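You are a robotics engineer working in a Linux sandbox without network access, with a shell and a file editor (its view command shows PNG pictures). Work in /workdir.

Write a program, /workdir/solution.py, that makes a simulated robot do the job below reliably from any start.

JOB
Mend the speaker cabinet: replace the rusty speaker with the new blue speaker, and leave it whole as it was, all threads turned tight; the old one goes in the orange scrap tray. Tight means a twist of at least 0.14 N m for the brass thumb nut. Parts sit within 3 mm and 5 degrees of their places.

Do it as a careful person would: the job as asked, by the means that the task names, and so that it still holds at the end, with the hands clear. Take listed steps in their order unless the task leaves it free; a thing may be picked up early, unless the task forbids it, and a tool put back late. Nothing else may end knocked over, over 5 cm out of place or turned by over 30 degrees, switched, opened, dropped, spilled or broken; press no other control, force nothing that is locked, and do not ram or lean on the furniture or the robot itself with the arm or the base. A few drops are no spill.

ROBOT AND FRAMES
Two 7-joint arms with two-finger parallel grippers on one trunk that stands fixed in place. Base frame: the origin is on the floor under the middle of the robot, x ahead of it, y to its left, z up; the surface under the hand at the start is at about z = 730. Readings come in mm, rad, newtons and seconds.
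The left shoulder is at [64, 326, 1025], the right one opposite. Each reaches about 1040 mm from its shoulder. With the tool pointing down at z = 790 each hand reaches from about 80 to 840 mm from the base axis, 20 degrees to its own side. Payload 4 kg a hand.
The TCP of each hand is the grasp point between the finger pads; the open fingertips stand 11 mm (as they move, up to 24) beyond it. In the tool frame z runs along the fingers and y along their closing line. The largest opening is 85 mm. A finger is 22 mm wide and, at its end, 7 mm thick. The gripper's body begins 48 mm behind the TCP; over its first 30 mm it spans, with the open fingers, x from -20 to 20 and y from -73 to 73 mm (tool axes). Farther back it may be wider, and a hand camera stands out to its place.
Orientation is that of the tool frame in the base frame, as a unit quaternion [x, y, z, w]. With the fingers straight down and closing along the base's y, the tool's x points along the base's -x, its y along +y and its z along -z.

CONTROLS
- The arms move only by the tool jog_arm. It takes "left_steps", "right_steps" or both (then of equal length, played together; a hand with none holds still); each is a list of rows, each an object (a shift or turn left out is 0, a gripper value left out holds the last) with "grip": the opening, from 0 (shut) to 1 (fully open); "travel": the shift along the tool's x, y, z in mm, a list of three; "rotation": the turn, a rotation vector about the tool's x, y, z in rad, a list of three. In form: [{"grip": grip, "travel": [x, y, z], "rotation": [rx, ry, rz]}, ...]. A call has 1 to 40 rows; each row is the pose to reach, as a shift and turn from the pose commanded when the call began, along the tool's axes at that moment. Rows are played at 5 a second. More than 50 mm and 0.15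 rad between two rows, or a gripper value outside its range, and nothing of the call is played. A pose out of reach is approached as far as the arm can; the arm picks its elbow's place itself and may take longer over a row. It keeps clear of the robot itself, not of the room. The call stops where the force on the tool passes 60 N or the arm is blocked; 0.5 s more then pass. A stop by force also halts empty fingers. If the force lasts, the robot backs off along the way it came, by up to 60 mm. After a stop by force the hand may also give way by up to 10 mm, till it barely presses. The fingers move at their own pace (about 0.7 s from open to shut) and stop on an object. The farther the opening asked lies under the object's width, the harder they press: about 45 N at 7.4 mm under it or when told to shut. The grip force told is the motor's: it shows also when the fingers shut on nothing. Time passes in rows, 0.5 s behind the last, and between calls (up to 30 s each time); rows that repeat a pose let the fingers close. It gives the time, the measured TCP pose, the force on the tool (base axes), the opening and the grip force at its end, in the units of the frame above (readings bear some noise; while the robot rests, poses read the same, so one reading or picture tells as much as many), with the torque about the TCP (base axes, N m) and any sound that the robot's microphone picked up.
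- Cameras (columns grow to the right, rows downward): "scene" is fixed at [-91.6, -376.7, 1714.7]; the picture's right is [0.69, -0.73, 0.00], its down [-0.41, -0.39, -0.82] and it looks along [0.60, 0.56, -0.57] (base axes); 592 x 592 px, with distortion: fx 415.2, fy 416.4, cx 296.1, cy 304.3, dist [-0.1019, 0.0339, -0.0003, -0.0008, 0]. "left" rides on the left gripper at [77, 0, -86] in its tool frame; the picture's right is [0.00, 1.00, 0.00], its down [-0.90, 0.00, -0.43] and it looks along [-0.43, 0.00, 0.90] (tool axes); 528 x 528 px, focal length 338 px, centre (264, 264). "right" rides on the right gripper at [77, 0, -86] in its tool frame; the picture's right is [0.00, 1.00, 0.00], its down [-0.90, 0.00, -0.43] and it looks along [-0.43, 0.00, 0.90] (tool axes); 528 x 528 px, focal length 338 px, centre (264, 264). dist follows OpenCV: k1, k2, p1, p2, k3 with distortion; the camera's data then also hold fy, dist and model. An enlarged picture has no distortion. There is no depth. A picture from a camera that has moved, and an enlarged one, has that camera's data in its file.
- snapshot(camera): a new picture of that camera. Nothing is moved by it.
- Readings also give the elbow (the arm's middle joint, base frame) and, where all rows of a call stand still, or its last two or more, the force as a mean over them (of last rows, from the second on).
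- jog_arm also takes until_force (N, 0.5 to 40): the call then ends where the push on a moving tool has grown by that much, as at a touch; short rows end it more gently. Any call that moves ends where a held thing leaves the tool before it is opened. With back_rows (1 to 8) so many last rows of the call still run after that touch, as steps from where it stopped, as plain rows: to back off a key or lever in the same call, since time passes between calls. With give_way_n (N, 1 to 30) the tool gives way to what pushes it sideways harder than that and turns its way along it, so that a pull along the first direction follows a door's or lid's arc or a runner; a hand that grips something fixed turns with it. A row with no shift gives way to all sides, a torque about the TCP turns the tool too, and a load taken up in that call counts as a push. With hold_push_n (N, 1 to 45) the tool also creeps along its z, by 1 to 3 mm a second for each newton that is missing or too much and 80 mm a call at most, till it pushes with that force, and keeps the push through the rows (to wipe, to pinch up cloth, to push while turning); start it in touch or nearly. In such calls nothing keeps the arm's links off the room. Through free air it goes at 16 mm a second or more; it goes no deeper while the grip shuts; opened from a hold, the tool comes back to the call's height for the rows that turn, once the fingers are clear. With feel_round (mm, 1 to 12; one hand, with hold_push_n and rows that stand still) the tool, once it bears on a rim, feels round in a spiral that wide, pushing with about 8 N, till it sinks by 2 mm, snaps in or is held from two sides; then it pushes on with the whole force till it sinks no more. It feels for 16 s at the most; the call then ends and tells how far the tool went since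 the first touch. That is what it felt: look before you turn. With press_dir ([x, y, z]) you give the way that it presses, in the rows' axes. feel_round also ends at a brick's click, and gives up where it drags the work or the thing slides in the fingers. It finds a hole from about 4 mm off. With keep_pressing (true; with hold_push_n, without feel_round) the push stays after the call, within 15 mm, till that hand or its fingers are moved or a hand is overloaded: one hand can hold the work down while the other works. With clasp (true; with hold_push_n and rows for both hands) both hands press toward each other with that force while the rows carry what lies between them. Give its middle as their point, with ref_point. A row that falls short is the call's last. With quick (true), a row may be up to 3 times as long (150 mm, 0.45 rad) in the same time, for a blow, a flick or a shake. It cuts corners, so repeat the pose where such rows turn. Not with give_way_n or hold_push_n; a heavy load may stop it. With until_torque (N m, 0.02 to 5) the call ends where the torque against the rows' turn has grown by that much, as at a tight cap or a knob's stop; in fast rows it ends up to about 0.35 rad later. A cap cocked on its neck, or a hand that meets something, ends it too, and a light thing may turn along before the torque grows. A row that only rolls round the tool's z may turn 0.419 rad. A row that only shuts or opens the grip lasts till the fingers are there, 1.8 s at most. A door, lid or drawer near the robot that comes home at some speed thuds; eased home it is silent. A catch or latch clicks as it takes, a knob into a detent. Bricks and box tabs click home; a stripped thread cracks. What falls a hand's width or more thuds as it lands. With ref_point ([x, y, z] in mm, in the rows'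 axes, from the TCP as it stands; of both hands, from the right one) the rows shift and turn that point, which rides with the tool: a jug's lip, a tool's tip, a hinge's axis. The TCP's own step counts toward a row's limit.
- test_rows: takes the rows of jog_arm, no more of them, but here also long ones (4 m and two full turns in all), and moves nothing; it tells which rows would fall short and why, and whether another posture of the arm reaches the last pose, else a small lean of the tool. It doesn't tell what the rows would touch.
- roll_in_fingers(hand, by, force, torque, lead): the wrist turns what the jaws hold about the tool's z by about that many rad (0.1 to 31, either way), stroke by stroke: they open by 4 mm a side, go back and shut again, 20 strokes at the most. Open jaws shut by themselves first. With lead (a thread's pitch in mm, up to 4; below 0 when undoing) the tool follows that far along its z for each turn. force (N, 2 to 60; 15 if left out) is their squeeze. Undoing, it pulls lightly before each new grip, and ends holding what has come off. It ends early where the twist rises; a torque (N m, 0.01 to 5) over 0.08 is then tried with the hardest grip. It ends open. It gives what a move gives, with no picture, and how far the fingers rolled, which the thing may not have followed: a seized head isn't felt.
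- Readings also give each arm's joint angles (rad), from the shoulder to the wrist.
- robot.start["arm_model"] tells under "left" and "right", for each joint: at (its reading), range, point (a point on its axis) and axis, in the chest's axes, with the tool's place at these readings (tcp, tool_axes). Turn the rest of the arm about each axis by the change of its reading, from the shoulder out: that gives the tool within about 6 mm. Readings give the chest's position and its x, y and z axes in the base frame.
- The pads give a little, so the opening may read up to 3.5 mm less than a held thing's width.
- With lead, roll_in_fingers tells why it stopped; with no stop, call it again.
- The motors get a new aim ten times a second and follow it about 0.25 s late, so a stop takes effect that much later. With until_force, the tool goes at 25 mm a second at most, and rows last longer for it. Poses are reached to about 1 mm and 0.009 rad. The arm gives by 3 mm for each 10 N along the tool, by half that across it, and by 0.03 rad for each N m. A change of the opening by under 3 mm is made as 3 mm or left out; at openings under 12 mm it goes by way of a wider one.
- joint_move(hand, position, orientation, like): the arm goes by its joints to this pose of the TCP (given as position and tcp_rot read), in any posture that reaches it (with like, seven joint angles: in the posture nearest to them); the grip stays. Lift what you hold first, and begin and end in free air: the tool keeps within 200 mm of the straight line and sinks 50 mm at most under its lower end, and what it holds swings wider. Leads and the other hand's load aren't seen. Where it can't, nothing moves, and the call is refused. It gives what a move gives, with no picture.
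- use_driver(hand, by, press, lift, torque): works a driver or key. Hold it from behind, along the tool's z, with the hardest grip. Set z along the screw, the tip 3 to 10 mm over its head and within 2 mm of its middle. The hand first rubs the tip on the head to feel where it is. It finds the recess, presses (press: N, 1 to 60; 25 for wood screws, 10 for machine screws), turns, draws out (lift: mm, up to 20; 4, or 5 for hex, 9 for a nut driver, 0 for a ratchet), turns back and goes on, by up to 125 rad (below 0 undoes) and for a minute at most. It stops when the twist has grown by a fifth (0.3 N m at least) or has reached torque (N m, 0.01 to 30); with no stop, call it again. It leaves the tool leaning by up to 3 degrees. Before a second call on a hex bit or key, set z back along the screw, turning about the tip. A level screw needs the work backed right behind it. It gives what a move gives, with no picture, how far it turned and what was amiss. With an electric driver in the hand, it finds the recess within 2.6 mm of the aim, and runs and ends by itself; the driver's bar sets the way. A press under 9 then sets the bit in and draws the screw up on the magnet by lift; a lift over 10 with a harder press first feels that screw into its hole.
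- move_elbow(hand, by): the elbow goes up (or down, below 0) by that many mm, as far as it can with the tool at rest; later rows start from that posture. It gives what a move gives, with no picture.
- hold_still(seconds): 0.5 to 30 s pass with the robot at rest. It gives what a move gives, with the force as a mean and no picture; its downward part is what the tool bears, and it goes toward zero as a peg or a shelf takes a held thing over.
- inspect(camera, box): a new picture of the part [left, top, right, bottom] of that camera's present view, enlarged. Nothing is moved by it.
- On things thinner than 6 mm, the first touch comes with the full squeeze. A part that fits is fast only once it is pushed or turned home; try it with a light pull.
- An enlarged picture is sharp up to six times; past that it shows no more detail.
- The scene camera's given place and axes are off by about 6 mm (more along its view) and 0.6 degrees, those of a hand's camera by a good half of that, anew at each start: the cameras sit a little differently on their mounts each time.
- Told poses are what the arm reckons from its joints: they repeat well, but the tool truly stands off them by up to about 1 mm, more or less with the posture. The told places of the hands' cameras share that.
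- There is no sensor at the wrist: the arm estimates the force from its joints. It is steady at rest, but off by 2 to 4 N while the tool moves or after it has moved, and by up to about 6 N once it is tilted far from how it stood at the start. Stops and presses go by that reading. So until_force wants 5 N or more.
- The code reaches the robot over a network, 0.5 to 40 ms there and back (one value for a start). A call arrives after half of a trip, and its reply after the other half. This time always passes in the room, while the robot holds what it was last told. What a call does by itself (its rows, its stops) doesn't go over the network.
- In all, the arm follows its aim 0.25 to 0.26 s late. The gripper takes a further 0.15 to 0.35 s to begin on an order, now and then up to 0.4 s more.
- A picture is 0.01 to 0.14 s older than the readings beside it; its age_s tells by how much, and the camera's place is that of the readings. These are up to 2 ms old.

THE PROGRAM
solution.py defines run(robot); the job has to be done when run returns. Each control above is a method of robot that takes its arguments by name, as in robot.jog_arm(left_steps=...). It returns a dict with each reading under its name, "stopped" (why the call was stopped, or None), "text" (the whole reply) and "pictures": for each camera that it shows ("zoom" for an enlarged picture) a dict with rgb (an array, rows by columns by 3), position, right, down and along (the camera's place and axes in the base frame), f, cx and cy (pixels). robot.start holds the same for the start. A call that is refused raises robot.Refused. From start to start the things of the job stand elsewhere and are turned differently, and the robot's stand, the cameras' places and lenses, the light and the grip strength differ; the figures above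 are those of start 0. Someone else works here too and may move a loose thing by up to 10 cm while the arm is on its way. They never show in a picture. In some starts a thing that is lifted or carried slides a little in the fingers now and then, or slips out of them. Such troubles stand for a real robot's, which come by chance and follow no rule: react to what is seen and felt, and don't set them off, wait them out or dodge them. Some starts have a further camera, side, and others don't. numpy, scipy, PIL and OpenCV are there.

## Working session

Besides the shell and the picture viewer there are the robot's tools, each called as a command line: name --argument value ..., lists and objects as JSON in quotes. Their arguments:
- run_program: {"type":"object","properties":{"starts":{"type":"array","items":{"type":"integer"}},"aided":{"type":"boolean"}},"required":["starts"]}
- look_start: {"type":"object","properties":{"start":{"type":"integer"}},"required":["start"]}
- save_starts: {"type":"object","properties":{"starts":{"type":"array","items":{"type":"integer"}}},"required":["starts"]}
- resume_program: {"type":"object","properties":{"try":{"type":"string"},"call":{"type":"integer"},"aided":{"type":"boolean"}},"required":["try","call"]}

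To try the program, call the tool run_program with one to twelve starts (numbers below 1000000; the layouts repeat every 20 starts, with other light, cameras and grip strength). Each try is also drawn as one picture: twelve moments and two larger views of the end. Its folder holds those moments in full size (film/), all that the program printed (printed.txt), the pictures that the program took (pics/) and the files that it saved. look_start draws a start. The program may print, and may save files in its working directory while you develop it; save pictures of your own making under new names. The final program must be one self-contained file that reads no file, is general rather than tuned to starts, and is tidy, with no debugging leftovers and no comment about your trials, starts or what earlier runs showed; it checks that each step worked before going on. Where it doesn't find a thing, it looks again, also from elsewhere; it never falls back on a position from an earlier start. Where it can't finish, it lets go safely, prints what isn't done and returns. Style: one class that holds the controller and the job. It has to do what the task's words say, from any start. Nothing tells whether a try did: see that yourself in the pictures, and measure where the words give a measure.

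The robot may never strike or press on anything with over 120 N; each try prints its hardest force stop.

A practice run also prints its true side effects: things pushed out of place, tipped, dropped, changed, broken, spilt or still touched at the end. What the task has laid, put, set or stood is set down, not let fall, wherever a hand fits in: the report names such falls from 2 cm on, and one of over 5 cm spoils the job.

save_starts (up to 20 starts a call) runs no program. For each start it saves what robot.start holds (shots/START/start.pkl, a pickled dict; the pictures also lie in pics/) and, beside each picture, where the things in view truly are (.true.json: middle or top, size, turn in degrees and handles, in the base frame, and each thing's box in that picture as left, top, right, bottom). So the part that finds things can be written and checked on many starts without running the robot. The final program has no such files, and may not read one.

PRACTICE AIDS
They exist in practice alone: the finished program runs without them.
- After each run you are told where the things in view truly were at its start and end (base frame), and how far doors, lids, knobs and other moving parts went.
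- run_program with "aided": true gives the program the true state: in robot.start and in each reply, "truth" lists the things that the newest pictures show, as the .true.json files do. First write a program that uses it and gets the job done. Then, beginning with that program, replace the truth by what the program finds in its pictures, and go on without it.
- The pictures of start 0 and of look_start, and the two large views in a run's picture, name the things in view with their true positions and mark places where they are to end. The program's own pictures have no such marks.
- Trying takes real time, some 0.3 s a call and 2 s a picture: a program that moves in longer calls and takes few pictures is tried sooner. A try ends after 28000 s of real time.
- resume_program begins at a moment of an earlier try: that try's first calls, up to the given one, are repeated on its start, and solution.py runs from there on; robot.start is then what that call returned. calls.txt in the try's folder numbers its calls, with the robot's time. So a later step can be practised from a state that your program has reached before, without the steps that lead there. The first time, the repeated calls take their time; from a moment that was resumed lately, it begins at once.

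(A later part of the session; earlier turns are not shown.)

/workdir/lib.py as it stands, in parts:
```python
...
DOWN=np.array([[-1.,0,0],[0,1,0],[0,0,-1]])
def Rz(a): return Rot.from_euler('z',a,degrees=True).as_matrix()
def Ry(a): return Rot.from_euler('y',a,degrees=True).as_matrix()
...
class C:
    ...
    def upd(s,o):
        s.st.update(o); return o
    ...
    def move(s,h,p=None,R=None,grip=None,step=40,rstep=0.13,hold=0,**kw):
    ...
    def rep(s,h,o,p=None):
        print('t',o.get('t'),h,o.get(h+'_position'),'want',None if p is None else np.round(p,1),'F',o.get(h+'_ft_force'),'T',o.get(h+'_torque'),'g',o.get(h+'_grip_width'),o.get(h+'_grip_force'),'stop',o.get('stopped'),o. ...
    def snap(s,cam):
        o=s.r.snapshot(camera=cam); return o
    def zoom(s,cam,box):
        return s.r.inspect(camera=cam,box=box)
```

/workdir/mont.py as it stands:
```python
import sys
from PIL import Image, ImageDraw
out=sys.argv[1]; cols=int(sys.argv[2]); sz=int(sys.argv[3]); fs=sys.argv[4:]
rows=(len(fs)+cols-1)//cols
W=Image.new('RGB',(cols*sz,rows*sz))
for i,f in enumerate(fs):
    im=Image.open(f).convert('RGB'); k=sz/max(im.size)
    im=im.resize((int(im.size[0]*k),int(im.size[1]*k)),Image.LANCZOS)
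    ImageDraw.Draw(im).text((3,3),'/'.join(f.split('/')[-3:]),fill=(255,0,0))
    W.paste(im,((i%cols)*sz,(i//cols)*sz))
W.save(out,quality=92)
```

View /tmp/a.jpg

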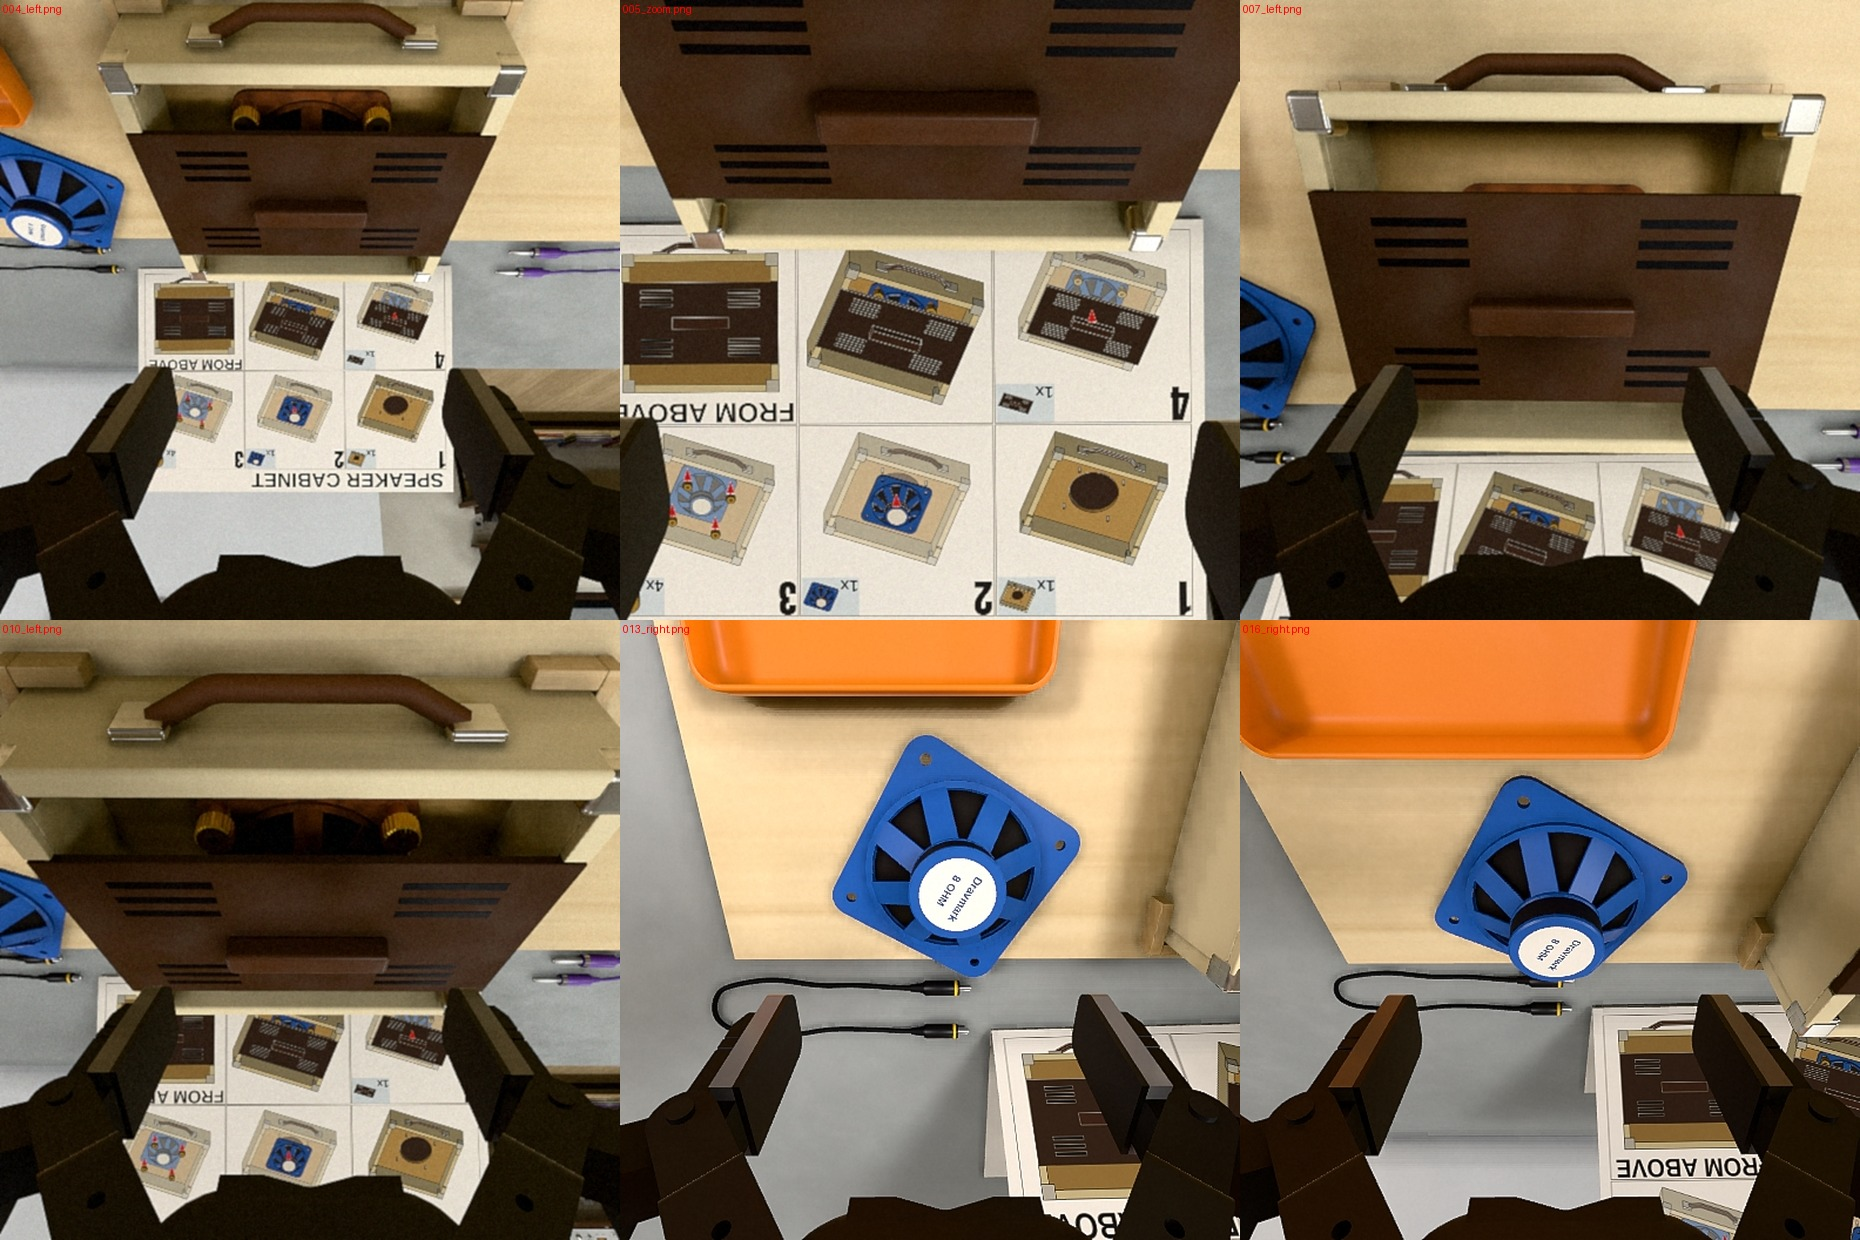

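```bash
cd /workdir; cat > kin.py <<'E'
import pickle, numpy as np
from scipy.spatial.transform import Rotation as Rot
st=pickle.load(open('shots/14/start.pkl','rb'))
def fk(m,q):
    R=np.eye(3); t=np.zeros(3); pts=[]
    for a0,p,ax,qi in zip(m['at'],m['point'],m['axis'],q):
        ax=np.array(ax); ax/=np.linalg.norm(ax); p=np.array(p)
        pts.append(R@p+t)
        Ri=Rot.from_rotvec(ax*(qi-a0)).as_matrix()
        t=t+R@(p-Ri@p); R=R@Ri
    return R@np.array(m['tcp'])+t, R@np.array(m['tool_axes']).T, pts
if __name__=='__main__':
  for h in ['left','right']:
    m=st['arm_model'][h]
    p,R,pts=fk(m,[0]*7); print(h,np.round(p,1),np.round(R,3)); print(np.round(pts,1))
  m=st['arm_model']['right']
  p,R,pts=fk(m,[0.262, 1.306, -0.497, 0.028, 0.494, 1.808, 2.864]); print(p+[0,0,1024.8],np.round(R,3),np.linalg.norm(pts[5]-np.array([60,-330,0])))
  for s in range(20):
    st=pickle.load(open(f'shots/{s}/start.pkl','rb'))
    print(s,st['left_joint angles'],st['right_joint angles'],st['left_tcp_rot'],st['right_tcp_rot'], st['arm_model']['left']['point'][0])
E
python3 kin.py
```

```text
left [  60.1  328.8 1044.7] [[-1. -0.  0.]
 [ 0. -1.  0.]
 [ 0.  0.  1.]]
[[  60.   330.  -128.4]
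 [  60.   335.3   -0. ]
 [  60.   341.7  210.4]
 [  60.   335.4  420.8]
 [  60.   329.   629.2]
 [  60.   328.8  735.2]
 [  60.1  328.7  902.7]]
right [  60.  -328.6 1044.6] [[-1.  0. -0.]
 [-0. -1.  0.]
 [-0.  0.  1.]]
[[  60.  -330.  -128.4]
 [  60.  -335.4    0. ]
 [  60.  -341.8  210.3]
 [  60.1 -335.4  420.7]
 [  60.  -329.   629.2]
 [  60.  -328.7  735.1]
 [  60.  -328.6  902.5]]
[ 745.44373544 -142.02715013  906.06236923] [[-1.     0.002  0.003]
 [ 0.002  1.     0.   ]
 [-0.003  0.    -1.   ]] 734.9961350955733
0 [2.281, -0.716, 1.443, 1.59, 0.712, 1.639, 2.321] [-0.164, 0.532, -0.798, 1.379, 0.377, 1.384, 2.51] [0.0, 1.0, 0.0, 0.0] [0.001, 1.0, 0.001, 0.001] [60.0, 330.0, -128.4]
1 [-0.194, 0.461, -0.738, 1.381, 0.307, 1.415, 2.602] [-0.353, 0.531, -1.023, 1.381, 0.449, 1.475, 2.494] [0.0, 1.0, 0.0, 0.001] [0.001, 1.0, 0.0, 0.001] [60.0, 330.0, -128.4]
2 [-0.093, 0.326, -0.414, 1.41, 0.131, 1.431, 2.824] [-0.241, 0.552, -0.901, 1.407, 0.431, 1.388, 2.477] [0.0, 1.0, 0.0, 0.001] [0.0, 1.0, 0.0, 0.0] [60.0, 330.0, -128.4]
3 [-0.094, 0.463, -0.635, 1.339, 0.272, 1.426, 2.613] [-0.407, 0.559, -1.1, 1.421, 0.497, 1.457, 2.457] [0.001, 1.0, 0.0, 0.001] [0.001, 1.0, 0.0, 0.001] [60.0, 330.0, -128.4]
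4 [-0.08, 0.262, -0.621, 1.536, 0.154, 1.393, 2.59] [-0.019, 0.552, -0.667, 1.323, 0.337, 1.377, 2.503] [0.0, 1.0, 0.0, 0.0] [0.001, 1.0, 0.0, 0.001] [60.0, 330.0, -128.4]
5 [-0.513, 0.316, -0.822, 1.548, 0.236, 1.381, 2.815] [0.412, 0.473, -0.316, 1.393, 0.148, 1.297, 2.405] [0.001, 1.0, 0.001, 0.0] [0.001, 1.0, 0.001, 0.001] [60.0, 330.0, -128.4]
6 [-0.705, 0.475, -1.22, 1.564, 0.45, 1.419, 2.592] [0.192, 0.421, -0.532, 1.429, 0.215, 1.351, 2.407] [-0.001, 1.0, 0.0, 0.0] [0.001, 1.0, 0.0, 0.0] [60.0, 330.0, -128.4]
7 [0.051, 0.243, -0.45, 1.532, 0.106, 1.391, 2.634] [-0.536, 0.513, -1.175, 1.429, 0.471, 1.504, 2.522] [0.0, 1.0, 0.0, -0.001] [0.001, 1.0, 0.0, 0.001] [60.0, 330.0, -128.4]
8 [0.005, 0.209, -0.471, 1.457, 0.094, 1.496, 2.667] [0.014, 0.562, -0.649, 1.292, 0.333, 1.395, 2.496] [0.0, 1.0, 0.0, 0.0] [0.001, 1.0, 0.001, 0.001] [60.0, 330.0, -128.4]
9 [-0.023, 0.227, -0.51, 1.546, 0.112, 1.398, 2.646] [-0.113, 0.342, -0.763, 1.531, 0.237, 1.365, 2.471] [0.0, 1.0, 0.001, 0.0] [0.001, 1.0, 0.001, -0.001] [60.0, 330.0, -128.4]
10 [-0.836, 0.695, -1.688, 1.503, 0.695, 1.698, 2.36] [0.063, 0.386, -0.651, 1.433, 0.234, 1.401, 2.423] [0.0, 1.0, 0.0, 0.0] [0.0, 1.0, 0.0, 0.0] [60.0, 330.0, -128.4]
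11 [-0.485, 0.693, -1.276, 1.539, 0.667, 1.408, 2.307] [-0.199, 0.295, -0.805, 1.508, 0.215, 1.428, 2.525] [0.001, 1.0, -0.001, 0.0] [0.0, 1.0, 0.0, 0.0] [60.0, 330.0, -128.4]
12 [-0.635, 0.51, -1.063, 1.48, 0.447, 1.41, 2.698] [-0.012, 0.351, -0.665, 1.515, 0.218, 1.349, 2.471] [0.0, 1.0, 0.0, 0.001] [0.001, 1.0, 0.001, 0.001] [60.0, 330.0, -128.4]
13 [-0.614, 0.389, -1.051, 1.484, 0.337, 1.461, 2.698] [0.134, 0.377, -0.553, 1.431, 0.199, 1.389, 2.45] [-0.001, 1.0, -0.001, 0.001] [0.0, 1.0, -0.001, 0.0] [60.0, 330.0, -128.4]
14 [0.106, 0.311, -0.508, 1.388, 0.15, 1.484, 2.531] [-0.574, 0.529, -1.258, 1.391, 0.501, 1.571, 2.503] [-0.001, 1.0, 0.001, 0.0] [0.001, 1.0, 0.001, 0.001] [60.0, 330.0, -128.4]
15 [-0.607, 0.698, -1.178, 1.382, 0.639, 1.473, 2.602] [0.108, 0.567, -0.548, 1.244, 0.286, 1.408, 2.51] [0.0, 1.0, -0.001, 0.0] [0.001, 1.0, 0.0, 0.0] [60.0, 330.0, -128.4]
16 [-0.436, 0.648, -1.225, 1.459, 0.609, 1.456, 2.351] [-0.278, 0.553, -0.913, 1.468, 0.443, 1.335, 2.477] [-0.001, 1.0, 0.0, 0.001] [0.0, 1.0, 0.0, 0.001] [60.0, 330.0, -128.4]
17 [-0.881, 0.099, -0.052, 1.681, 0.005, 1.361, -2.313] [-0.084, 0.532, -0.716, 1.335, 0.344, 1.4, 2.522] [0.001, 1.0, 0.0, 0.001] [0.0, 1.0, 0.0, 0.0] [60.0, 330.0, -128.4]
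18 [-0.087, 0.232, -0.599, 1.518, 0.134, 1.429, 2.625] [-0.374, 0.569, -1.089, 1.401, 0.501, 1.464, 2.443] [0.001, 1.0, 0.001, 0.002] [0.0, 1.0, 0.001, 0.001] [60.0, 330.0, -128.4]
19 [-0.297, 0.464, -0.846, 1.417, 0.347, 1.414, 2.59] [-0.513, 0.565, -1.136, 1.559, 0.52, 1.354, 2.461] [0.0, 1.0, 0.0, 0.0] [0.002, 1.0, 0.001, 0.0] [60.0, 330.0, -128.4]
```

```bash
cd /workdir; cat > vt.py <<'E'
import json, numpy as np, cv2
from PIL import Image
def load(path):
    d=json.load(open(path.replace('.png','.json')))
    d={k:(np.array(v) if isinstance(v,list) else v) for k,v in d.items()}
    d['rgb']=np.array(Image.open(path).convert('RGB')); return d
def proj(c,P):
    Q=np.asarray(P,float)-c['position']
    z=Q@c['along']; return np.stack([c['cx']+c['f']*(Q@c['right'])/z, c['cy']+c['f']*(Q@c['down'])/z],-1)
def back(c,uv,z):
    uv=np.asarray(uv,float)
    d=c['along']+((uv[...,0:1]-c['cx'])/c['f'])*c['right']+((uv[...,1:2]-c['cy'])/c['f'])*c['down']
    return c['position']+d*((z-c['position'][2])/d[...,2:3])
def ortho(c,cx,cy,z,half,res,grid=10):
    n=int(2*half/res)
    g=(np.arange(n)+.5)*res-half
    X,Y=np.meshgrid(cx+g,cy+g,indexing='ij')
    uv=proj(c,np.stack([X,Y,np.full_like(X,z)],-1)).astype(np.float32)-0.5
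    im=cv2.remap(c['rgb'],uv[...,0],uv[...,1],cv2.INTER_CUBIC)
    if grid:
        o=im.copy()
        for k in np.arange(-(half//grid)*grid,half+1,grid):
            i=int((k+half)/res)
            cv2.line(o,(i,0),(i,n),(0,255,255),1); cv2.line(o,(0,i),(n,i),(0,255,255),1)
            if k%(2*grid)==0:
                cv2.putText(im,str(int(k)),(i,12),0,0.4,(255,0,0),1); cv2.putText(im,str(int(k)),(0,i),0,0.4,(255,0,0),1)
        im=cv2.addWeighted(im,0.8,o,0.2,0)
    return im
def gam(im,g=0.6): return (255*(im/255.)**g).astype(np.uint8)
E
python3 -c "
from vt import *
c=load('runs/002_start4/pics/007_left.png'); c['rgb']=gam(c['rgb'])
a=ortho(c,681,140,820,140,0.3)
c=load('runs/002_start4/pics/013_right.png')
b=ortho(c,744,-128,746,90,0.3*90/140)
Image.fromarray(np.hstack([a,b])).save('/tmp/a.jpg',quality=92)
"
```

```text
(no output)
```

View /tmp/a.jpg

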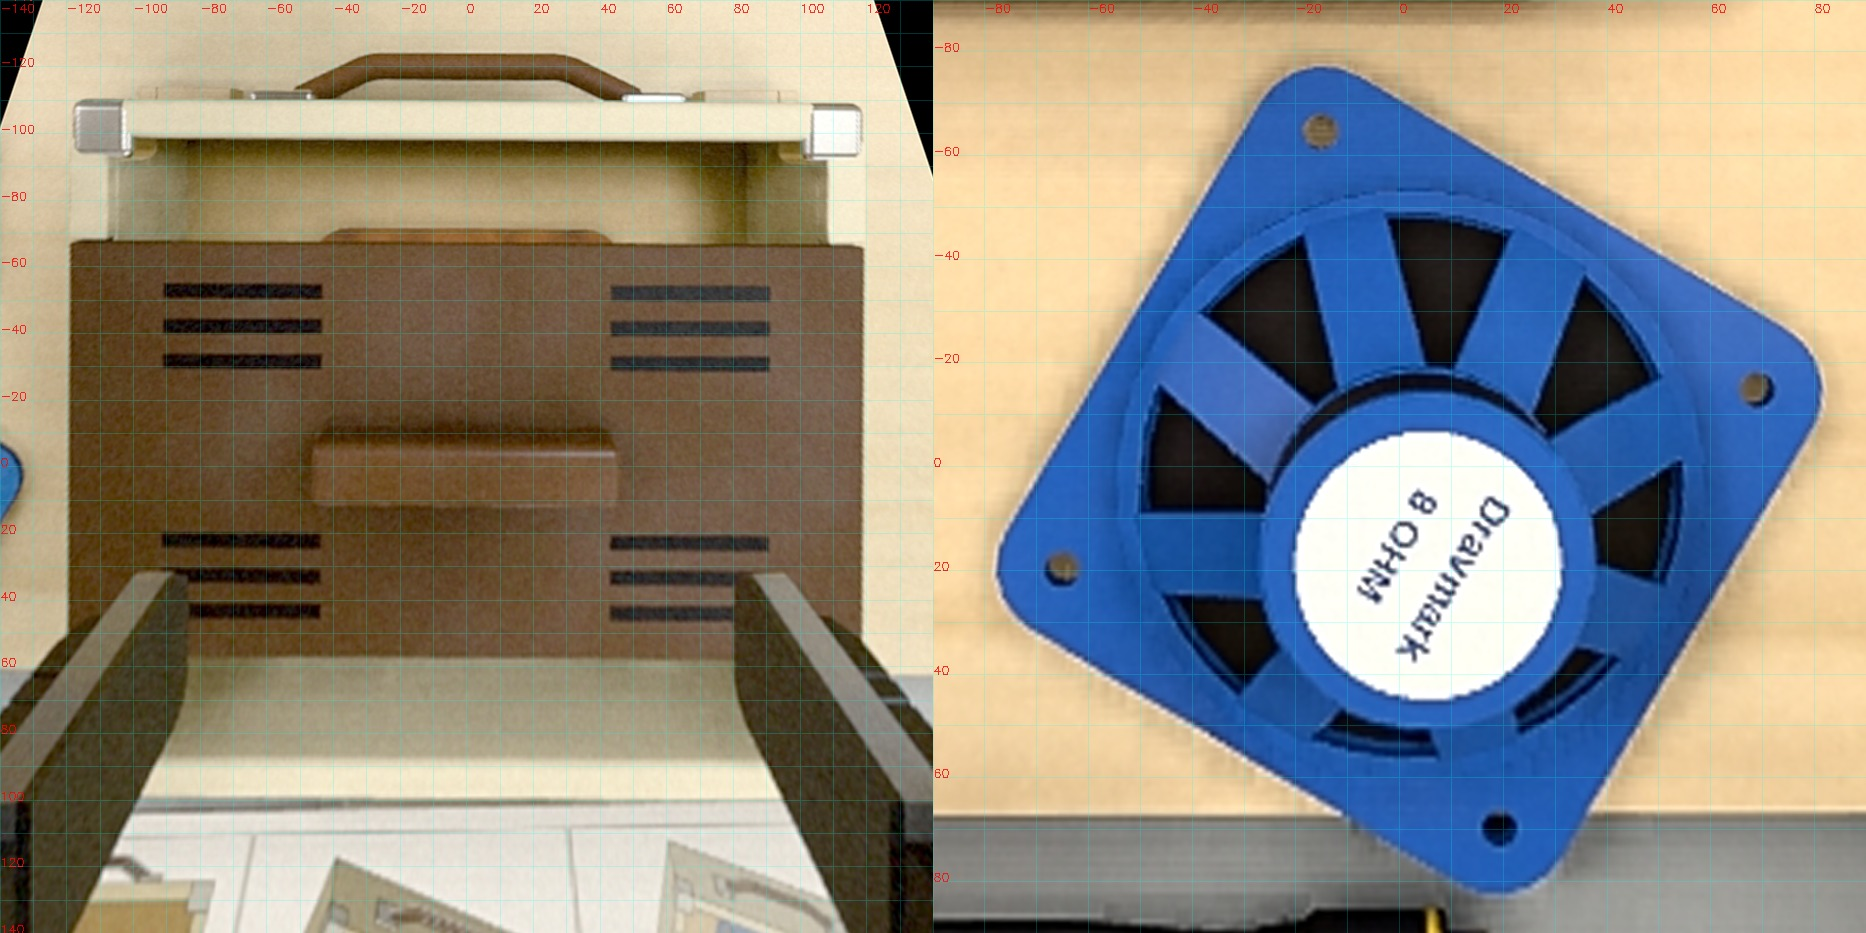

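```bash
cd /workdir; cat > body.py <<'E'
def run(robot):
    c=C(robot); cy=140
    c.move('right',[430,-380,1050],DOWN)
    RP=Rz(90)@DOWN
    c.move('left',[681,cy,900],RP,grip=0.5)
    c.snap('left')
    c.move('left',[681,cy,842],RP,grip=0.5,until_force=8)
    c.snap('left')
    o=c.move('left',grip=0.0); print(o['text'])
    c.snap('left')
    c.move('left',[681,cy,850],RP,step=3)
    o=c.upd(robot.hold_still(seconds=1)); c.rep('left',o)
    c.move('left',[681,cy,885],RP,step=15)
    c.snap('left'); c.zoom('scene',[200,200,340,340])
    c.move('left',[700,cy+285,885],RP,step=25)
    c.move('left',[700,cy+285,795],RP,step=25)
    o=c.move('left',[700,cy+285,770],RP,step=2,until_force=6); print(o['text'])
    c.move('left',grip=0.5)
    c.move('left',[700,cy+285,880],RP)
    c.snap('left')
    c.move('left',[681,cy,930],RP,grip=1)
    c.snap('left')
    c.move('left',[690,cy,900],DOWN)
    c.snap('left')
    c.move('left',[600,cy,900],Ry(-20)@DOWN)
    c.snap('left')
    c.move('left',[632,cy+49,840],DOWN,grip=0.45)
    o=c.snap('left')
    for t in o['truth']: print(t)
    c.zoom('scene',[220,230,330,340])
E
cat lib.py body.py > solution.py
```

```text
(no output)
```

run_program --starts '[4]' --aided true

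```text
start 4: the program ran to its end; ended at 31 s after 27 calls; force stops 0; side effects: none; picture: runs/003_start4/film.png
truly, at the start (base frame, mm): new blue speaker middle [744.0, -128.0, 766.0], turned -31.0 degrees; brass thumb nut middle [632.0, 189.0, 774.0], turned -90.0 degrees; brass thumb nut middle [632.0, 91.0, 774.0], turned -90.0 degrees; brown back panel middle [681.0, 140.0, 818.0], turned -90.0 degrees; rusty speaker middle [681.0, 140.0, 782.0], turned -90.0 degrees; cab scrap top [568.0, -170.0, 746.0], turned -90.0 degrees; orange scrap tray middle [568.0, -170.0, 756.0], turned -90.0 degrees; cream speaker cabinet middle [670.0, 140.0, 779.0], turned -90.0 degrees; speaker cabinet work board middle [646.0, 140.0, 744.0], turned -90.0 degrees; black power plug middle [840.0, -130.0, 736.0], turned 0.0 degrees
truly, at the end (base frame, mm): new blue speaker middle [744.0, -128.0, 766.0], turned -31.0 degrees; brass thumb nut middle [631.0, 189.0, 774.0], turned -90.0 degrees; brass thumb nut middle [729.0, 189.0, 774.0], turned -90.0 degrees; brass thumb nut middle [631.0, 91.0, 774.0], turned -90.0 degrees; brass thumb nut middle [729.0, 91.0, 774.0], turned -90.0 degrees; brown back panel middle [700.0, 425.0, 757.0], turned -90.0 degrees; rusty speaker middle [680.0, 140.0, 782.0], turned -90.0 degrees; cab scrap top [568.0, -170.0, 746.0], turned -90.0 degrees; cream speaker cabinet middle [669.0, 140.0, 779.0], turned -90.0 degrees; speaker cabinet work board middle [646.0, 140.0, 744.0], turned -90.0 degrees; purple jack plug middle [840.0, 422.0, 736.0], turned -180.0 degrees; speaker cabinet leaflet middle [972.0, 120.0, 863.0], turned -88.0 degrees; purple jack plug middle [882.0, 422.0, 736.0], turned 180.0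 degrees; orange scrap tray middle [568.0, -170.0, 756.0], turned -90.0 degrees; black power plug middle [840.0, -130.0, 736.0], turned 0.0 degrees; black power plug middle [882.0, -130.0, 736.0], turned 0.0 degrees
5, -0.21, 0.03] g 85.0 0.1 stop None 
t 31.0 left [631.8, 189.1, 839.3] want [632. 189. 840.] F [-0.5, -0.9, 0.6] T [0.24, -0.02, -0.14] g 38.9 0.0 stop None 
{'name': 'new blue speaker', 'centre': [744.0, -128.0, 766.0], 'size': [120.0, 120.0, 48.0], 'yaw': -31.0, 'tilt': 0, 'foot_top_z': [742.0, 790.0]}
{'name': 'brass thumb nut', 'centre': [631.0, 189.0, 774.0], 'size': [20.0, 20.0, 24.0], 'yaw': -90.0, 'tilt': 0, 'foot_top_z': [762.0, 786.0]}
{'name': 'brass thumb nut', 'centre': [729.0, 189.0, 774.0], 'size': [20.0, 20.0, 24.0], 'yaw': -90.0, 'tilt': 0, 'foot_top_z': [762.0, 786.0]}
{'name': 'brass thumb nut', 'centre': [631.0, 91.0, 774.0], 'size': [20.0, 20.0, 24.0], 'yaw': -90.0, 'tilt': 0, 'foot_top_z': [762.0, 786.0]}
{'name': 'brown back panel', 'centre': [700.0, 425.0, 757.0], 'size': [250.0, 130.0, 30.0], 'yaw': -90.0, 'tilt': 0, 'foot_top_z': [742.0, 772.0]}
{'name': 'rusty speaker', 'centre': [680.0, 140.0, 782.0], 'size': [120.0, 120.0, 48.0], 'yaw': -90.0, 'tilt': 0, 'foot_top_z': [758.0, 806.0]}
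{'name': 'cab scrap', 'top': [568.0, -170.0, 746.0], 'size': [169.0, 149.0], 'yaw': -90.0}
{'name': 'cream speaker cabinet', 'centre': [669.0, 140.0, 779.0], 'size': [250.0, 242.0, 75.0], 'yaw': -90.0, 'tilt': 0, 'foot_top_z': [742.0, 817.0]}
{'name': 'speaker cabinet work board', 'centre': [646.0, 140.0, 744.0], 'size': [850.0, 330.0, 28.0], 'yaw': -90.0, 'tilt': 0, 'foot_top_z': [730.0, 758.0]}
{'name': 'purple jack plug', 'centre': [840.0, 422.0, 736.0], 'size': [14.0, 14.0, 64.0], 'yaw': -180.0, 'tilt': 90, 'foot_top_z': [727.0, 746.0]}
{'name': 'speaker cabinet leaflet', 'centre': [972.0, 120.0, 863.0], 'size': [420.0, 193.0, 265.0], 'yaw': -88.0, 'tilt': 0, 'foot_top_z': [730.0, 995.0]}
{'name': 'purple jack plug', 'centre': [882.0, 422.0, 736.0], 'size': [14.0, 14.0, 64.0], 'yaw': 180.0, 'tilt': 90, 'foot_top_z': [727.0, 746.0]}
{'name': 'orange scrap tray', 'centre': [568.0, -170.0, 756.0], 'size': [175.0, 155.0, 28.0], 'yaw': -90.0, 'tilt': 0, 'foot_top_z': [742.0, 770.0]}
{'name': 'black power plug', 'centre': [840.0, -130.0, 736.0], 'size': [12.0, 12.0, 38.0], 'yaw': 0.0, 'tilt': 90, 'foot_top_z': [728.0, 743.0]}
{'name': 'black power plug', 'centre': [882.0, -130.0, 736.0], 'size': [12.0, 12.0, 38.0], 'yaw': 0.0, 'tilt': 90, 'foot_top_z': [728.0, 743.0]}
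{'name': 'purple patch lead', 'centre': [861.0, 530.0, 733.0], 'corners': [[840.0, 462.0, 736.0], [882.0, 462.0, 736.0], [875.0, 585.0, 732.0], [842.0, 583.0, 732.0]], 'top_z': 737.0}
```

```bash
cd /workdir/runs/003_start4; grep -E "^t |joints allow" printed.txt; ls pics/*.png; cd pics; python3 /workdir/mont.py /tmp/a.jpg 4 480 $(ls *.png | grep -v ^000)
```

```text
t 2.0 right [429.9, -380.3, 1050.3] want [ 430. -380. 1050.] F [0.1, 1.8, -1.2] T [-0.18, 0.3, -0.02] g 85.3 0.0 stop None 
t 5.2 left [681.2, 140.3, 900.3] want [681. 140. 900.] F [-0.1, -0.2, -0.6] T [0.15, -0.07, -0.19] g 42.8 0.1 stop None 
t 8.1 left [681.2, 140.1, 841.7] want [681. 140. 842.] F [0.4, 0.1, 1.3] T [-0.13, -0.09, -0.01] g 42.8 0.1 stop None 
t 9.4 left [681.2, 140.0, 842.1] want [681.2 140.1 841.7] F [1.2, 0.1, 1.2] T [-0.04, 0.3, -0.13] g 18.0 42.7 stop None 
left joints allow a turn about the tool's z of: [2.094, -4.712]
t 10.6 left [680.7, 140.3, 842.1] want [681. 140. 850.] F [3.5, -1.3, -9.4] T [0.41, 0.06, -0.06] g 18.0 42.8 stop None 
t 12.1 left [680.6, 140.3, 842.2] want None F [3.9, -1.3, -11.7] T [0.12, -0.15, -0.09] g 18.0 42.7 stop None 
t 13.2 left [681.2, 139.7, 893.5] want [681. 140. 885.] F [0.3, -0.2, -3.0] T [0.11, -0.2, -0.28] g 18.0 42.8 stop None 
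t 16.2 left [701.5, 424.8, 885.2] want [700. 425. 885.] F [0.0, -1.1, -1.7] T [0.23, -0.02, -0.05] g 18.0 43.3 stop None 
t 17.5 left [701.1, 424.9, 795.9] want [700. 425. 795.] F [0.0, -1.1, -0.6] T [0.04, -0.27, -0.06] g 18.0 42.9 stop None 
t 20.1 left [700.1, 425.2, 781.0] want [700. 425. 770.] F [0.2, -2.3, 1.7] T [0.52, -0.1, -0.06] g 18.0 42.9 stop stopped in row 10 (left hand): the force on the tool changed by as much as was asked; the commanded pose now lies on the row's line, as far along as the tool got 
left joints allow a turn about the tool's z of: [1.745, -5.236]
t 21.4 left [700.1, 425.1, 781.0] want [700.1 425.2 781. ] F [0.9, -1.7, 1.2] T [0.17, -0.05, -0.06] g 42.5 0.1 stop None 
t 22.5 left [699.8, 424.3, 880.8] want [700. 425. 880.] F [0.6, -0.6, -0.3] T [0.28, -0.02, -0.03] g 42.5 0.0 stop None 
t 24.6 left [680.7, 141.0, 929.5] want [681. 140. 930.] F [-0.5, -0.2, 0.1] T [0.19, -0.21, 0.1] g 85.0 0.1 stop None 
t 27.8 left [689.7, 139.9, 899.2] want [690. 140. 900.] F [-0.7, -0.2, 0.7] T [0.26, -0.27, 0.05] g 85.0 0.0 stop None 
t 29.4 left [599.7, 139.5, 901.4] want [600. 140. 900.] F [-0.5, -0.1, 0.3] T [0.05, -0.21, 0.03] g 85.0 0.1 stop None 
t 31.0 left [631.8, 189.1, 839.3] want [632. 189. 840.] F [-0.5, -0.9, 0.6] T [0.24, -0.02, -0.14] g 38.9 0.0 stop None 
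pics/000_left.png
pics/000_right.png
pics/000_scene.png
pics/004_left.png
pics/006_left.png
pics/008_left.png
pics/013_left.png
pics/014_zoom.png
pics/022_left.png
pics/024_left.png
pics/027_left.png
pics/029_left.png
pics/031_left.png
pics/032_zoom.png
```

View /tmp/a.jpg

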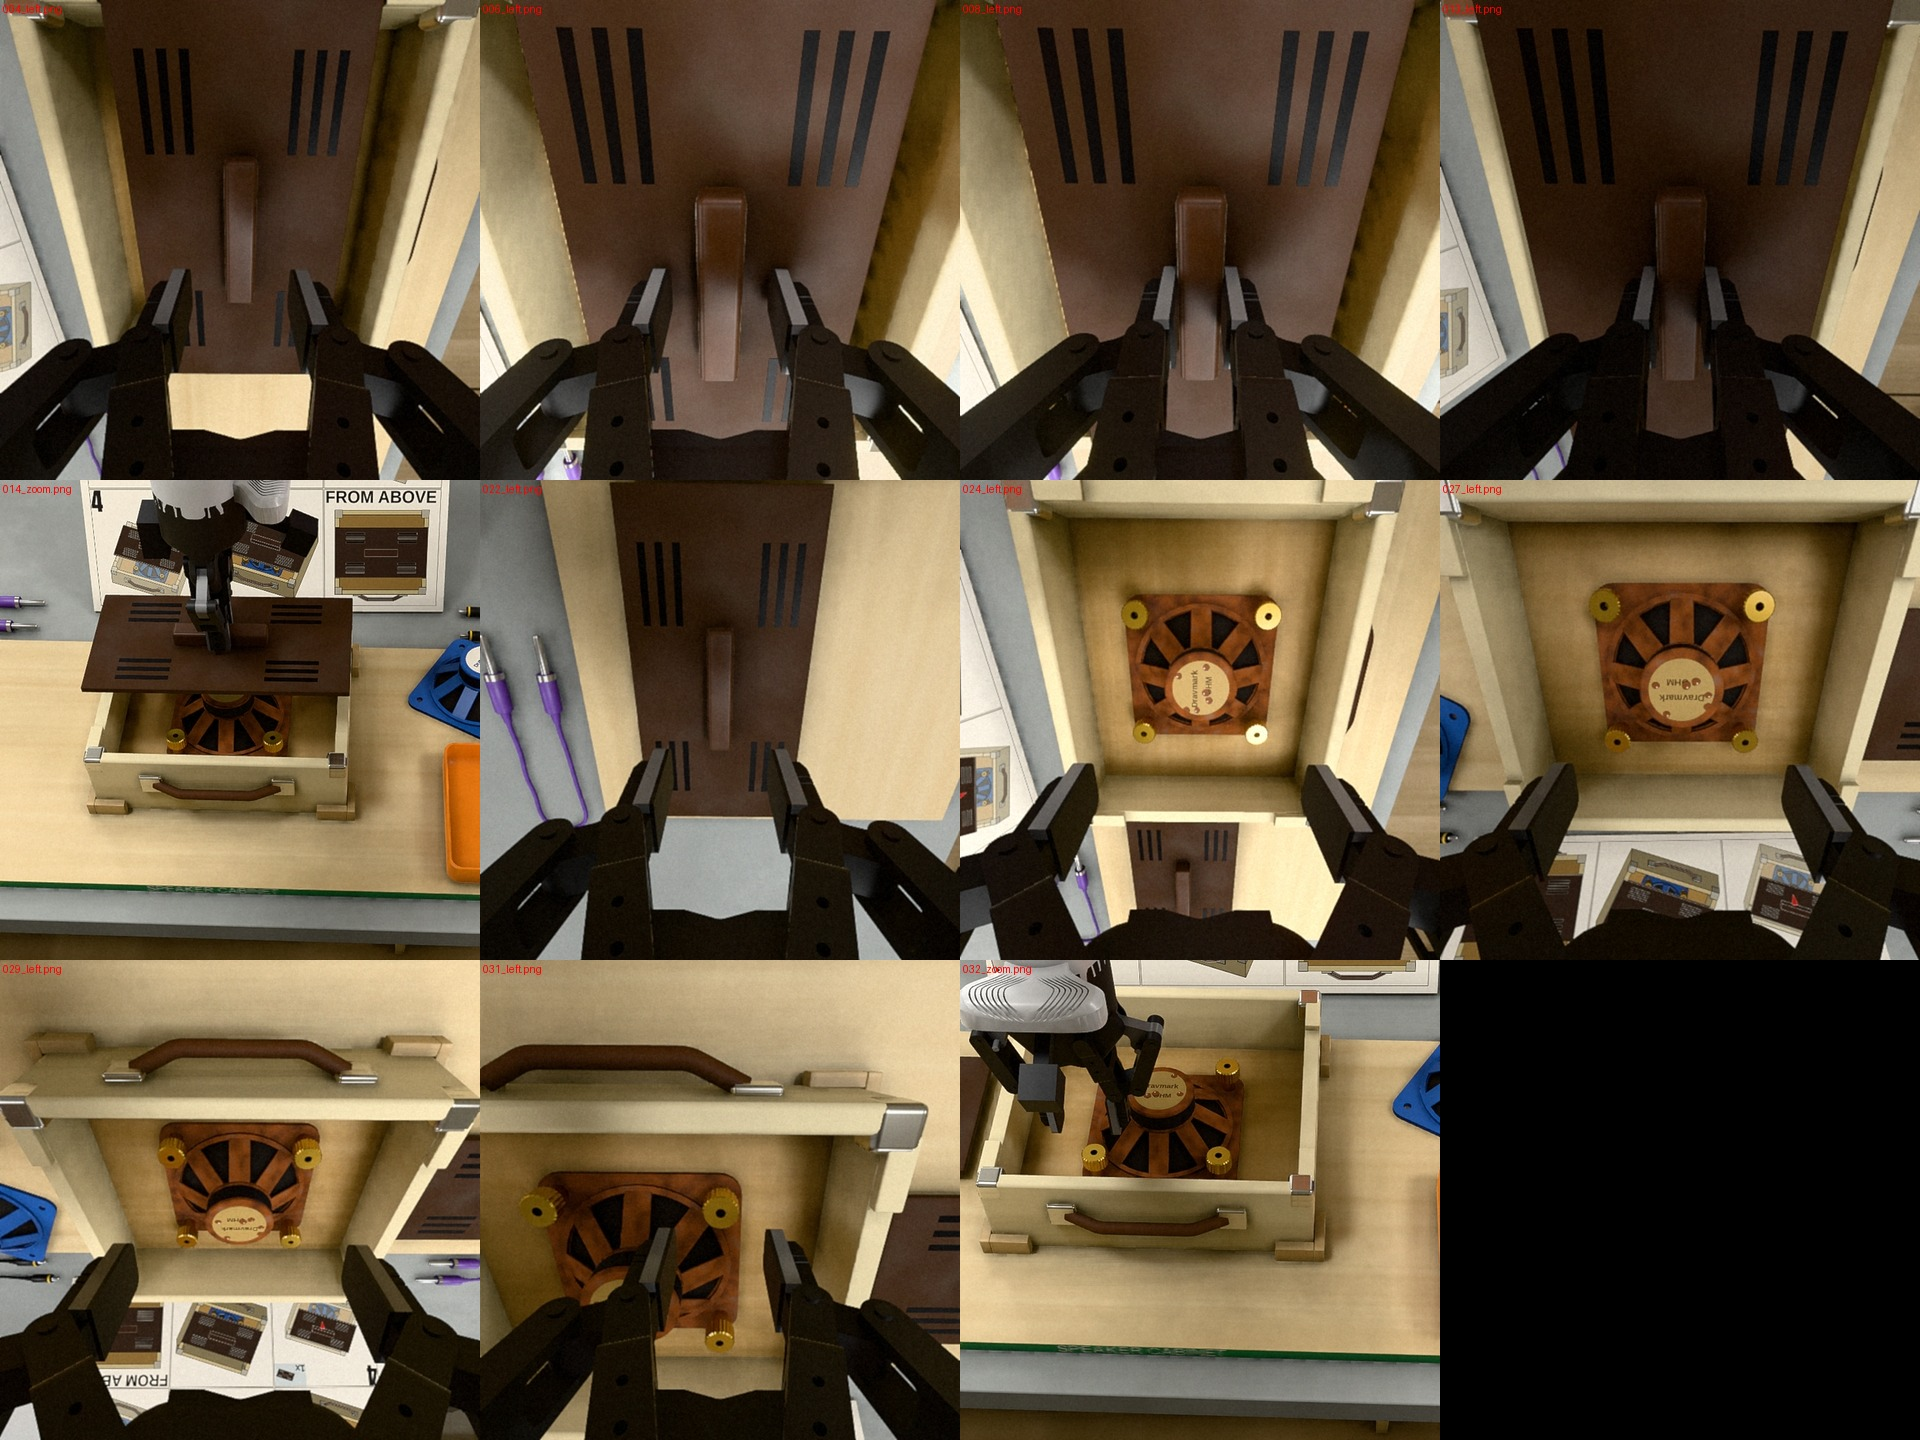

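```bash
cd /workdir; cat runs/003_start4/calls.txt | head -30; cat > body.py <<'E'
def rel(c,h,dz,n=1,**kw):
    rows=[{'travel':[0,0,dz*(i+1)/n]} for i in range(n)]
    o=c.upd(c.r.jog_arm(**{h+'_steps':rows},**kw)); c.rep(h,o); return o
def tr(c,names=('cream','brown')):
    o=c.snap('scene')
    print('   ',[(t['name'][:10],t['centre'],t['yaw'],t['tilt']) for t in o['truth'] if t['name'].startswith(names)])
def run(robot):
    c=C(robot); cy=140
    c.move('right',[430,-380,1050],DOWN)
    RP=Rz(90)@DOWN
    c.move('left',[681,cy,900],RP,grip=0.5)
    c.move('left',[681,cy,838],RP,grip=0.5,until_force=8)
    o=c.move('left',grip=0.0)
    for i in range(16):
        o=rel(c,'left',-2)
        o=c.upd(robot.hold_still(seconds=1)); c.rep('left',o)
        print([l for l in o['text'].split('\n') if ':' not in l or 'sound' in l or 'hear' in l])
        if i%2: tr(c)
        if o['left_position'][2]>850: break
    tr(c)
    c.move('left',[681,cy,848],RP)
    for i in range(16):
        o=rel(c,'left',2)
        print([l for l in o['text'].split('\n') if ':' not in l or 'sound' in l or 'hear' in l], [k for k in o if k not in c.r.start])
        o=c.upd(robot.hold_still(seconds=1)); c.rep('left',o)
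        if o['left_ft_force'][2]>35: break
    tr(c)
E
cat lib.py body.py > solution.py
```

```text
1 2.0 s jog_arm
2 5.2 s jog_arm
3 5.2 s snapshot
4 8.1 s jog_arm
5 8.1 s snapshot
6 9.4 s jog_arm
7 9.4 s snapshot
8 10.6 s jog_arm
9 12.1 s hold_still
10 13.2 s jog_arm
11 13.2 s snapshot
12 13.2 s inspect
13 16.2 s jog_arm
14 17.5 s jog_arm
15 20.1 s jog_arm
16 21.4 s jog_arm
17 22.5 s jog_arm
18 22.5 s snapshot
19 24.6 s jog_arm
20 24.7 s snapshot
21 27.8 s jog_arm
22 27.8 s snapshot
23 29.4 s jog_arm
24 29.4 s snapshot
25 31.0 s jog_arm
26 31.1 s snapshot
27 31.1 s inspect
```

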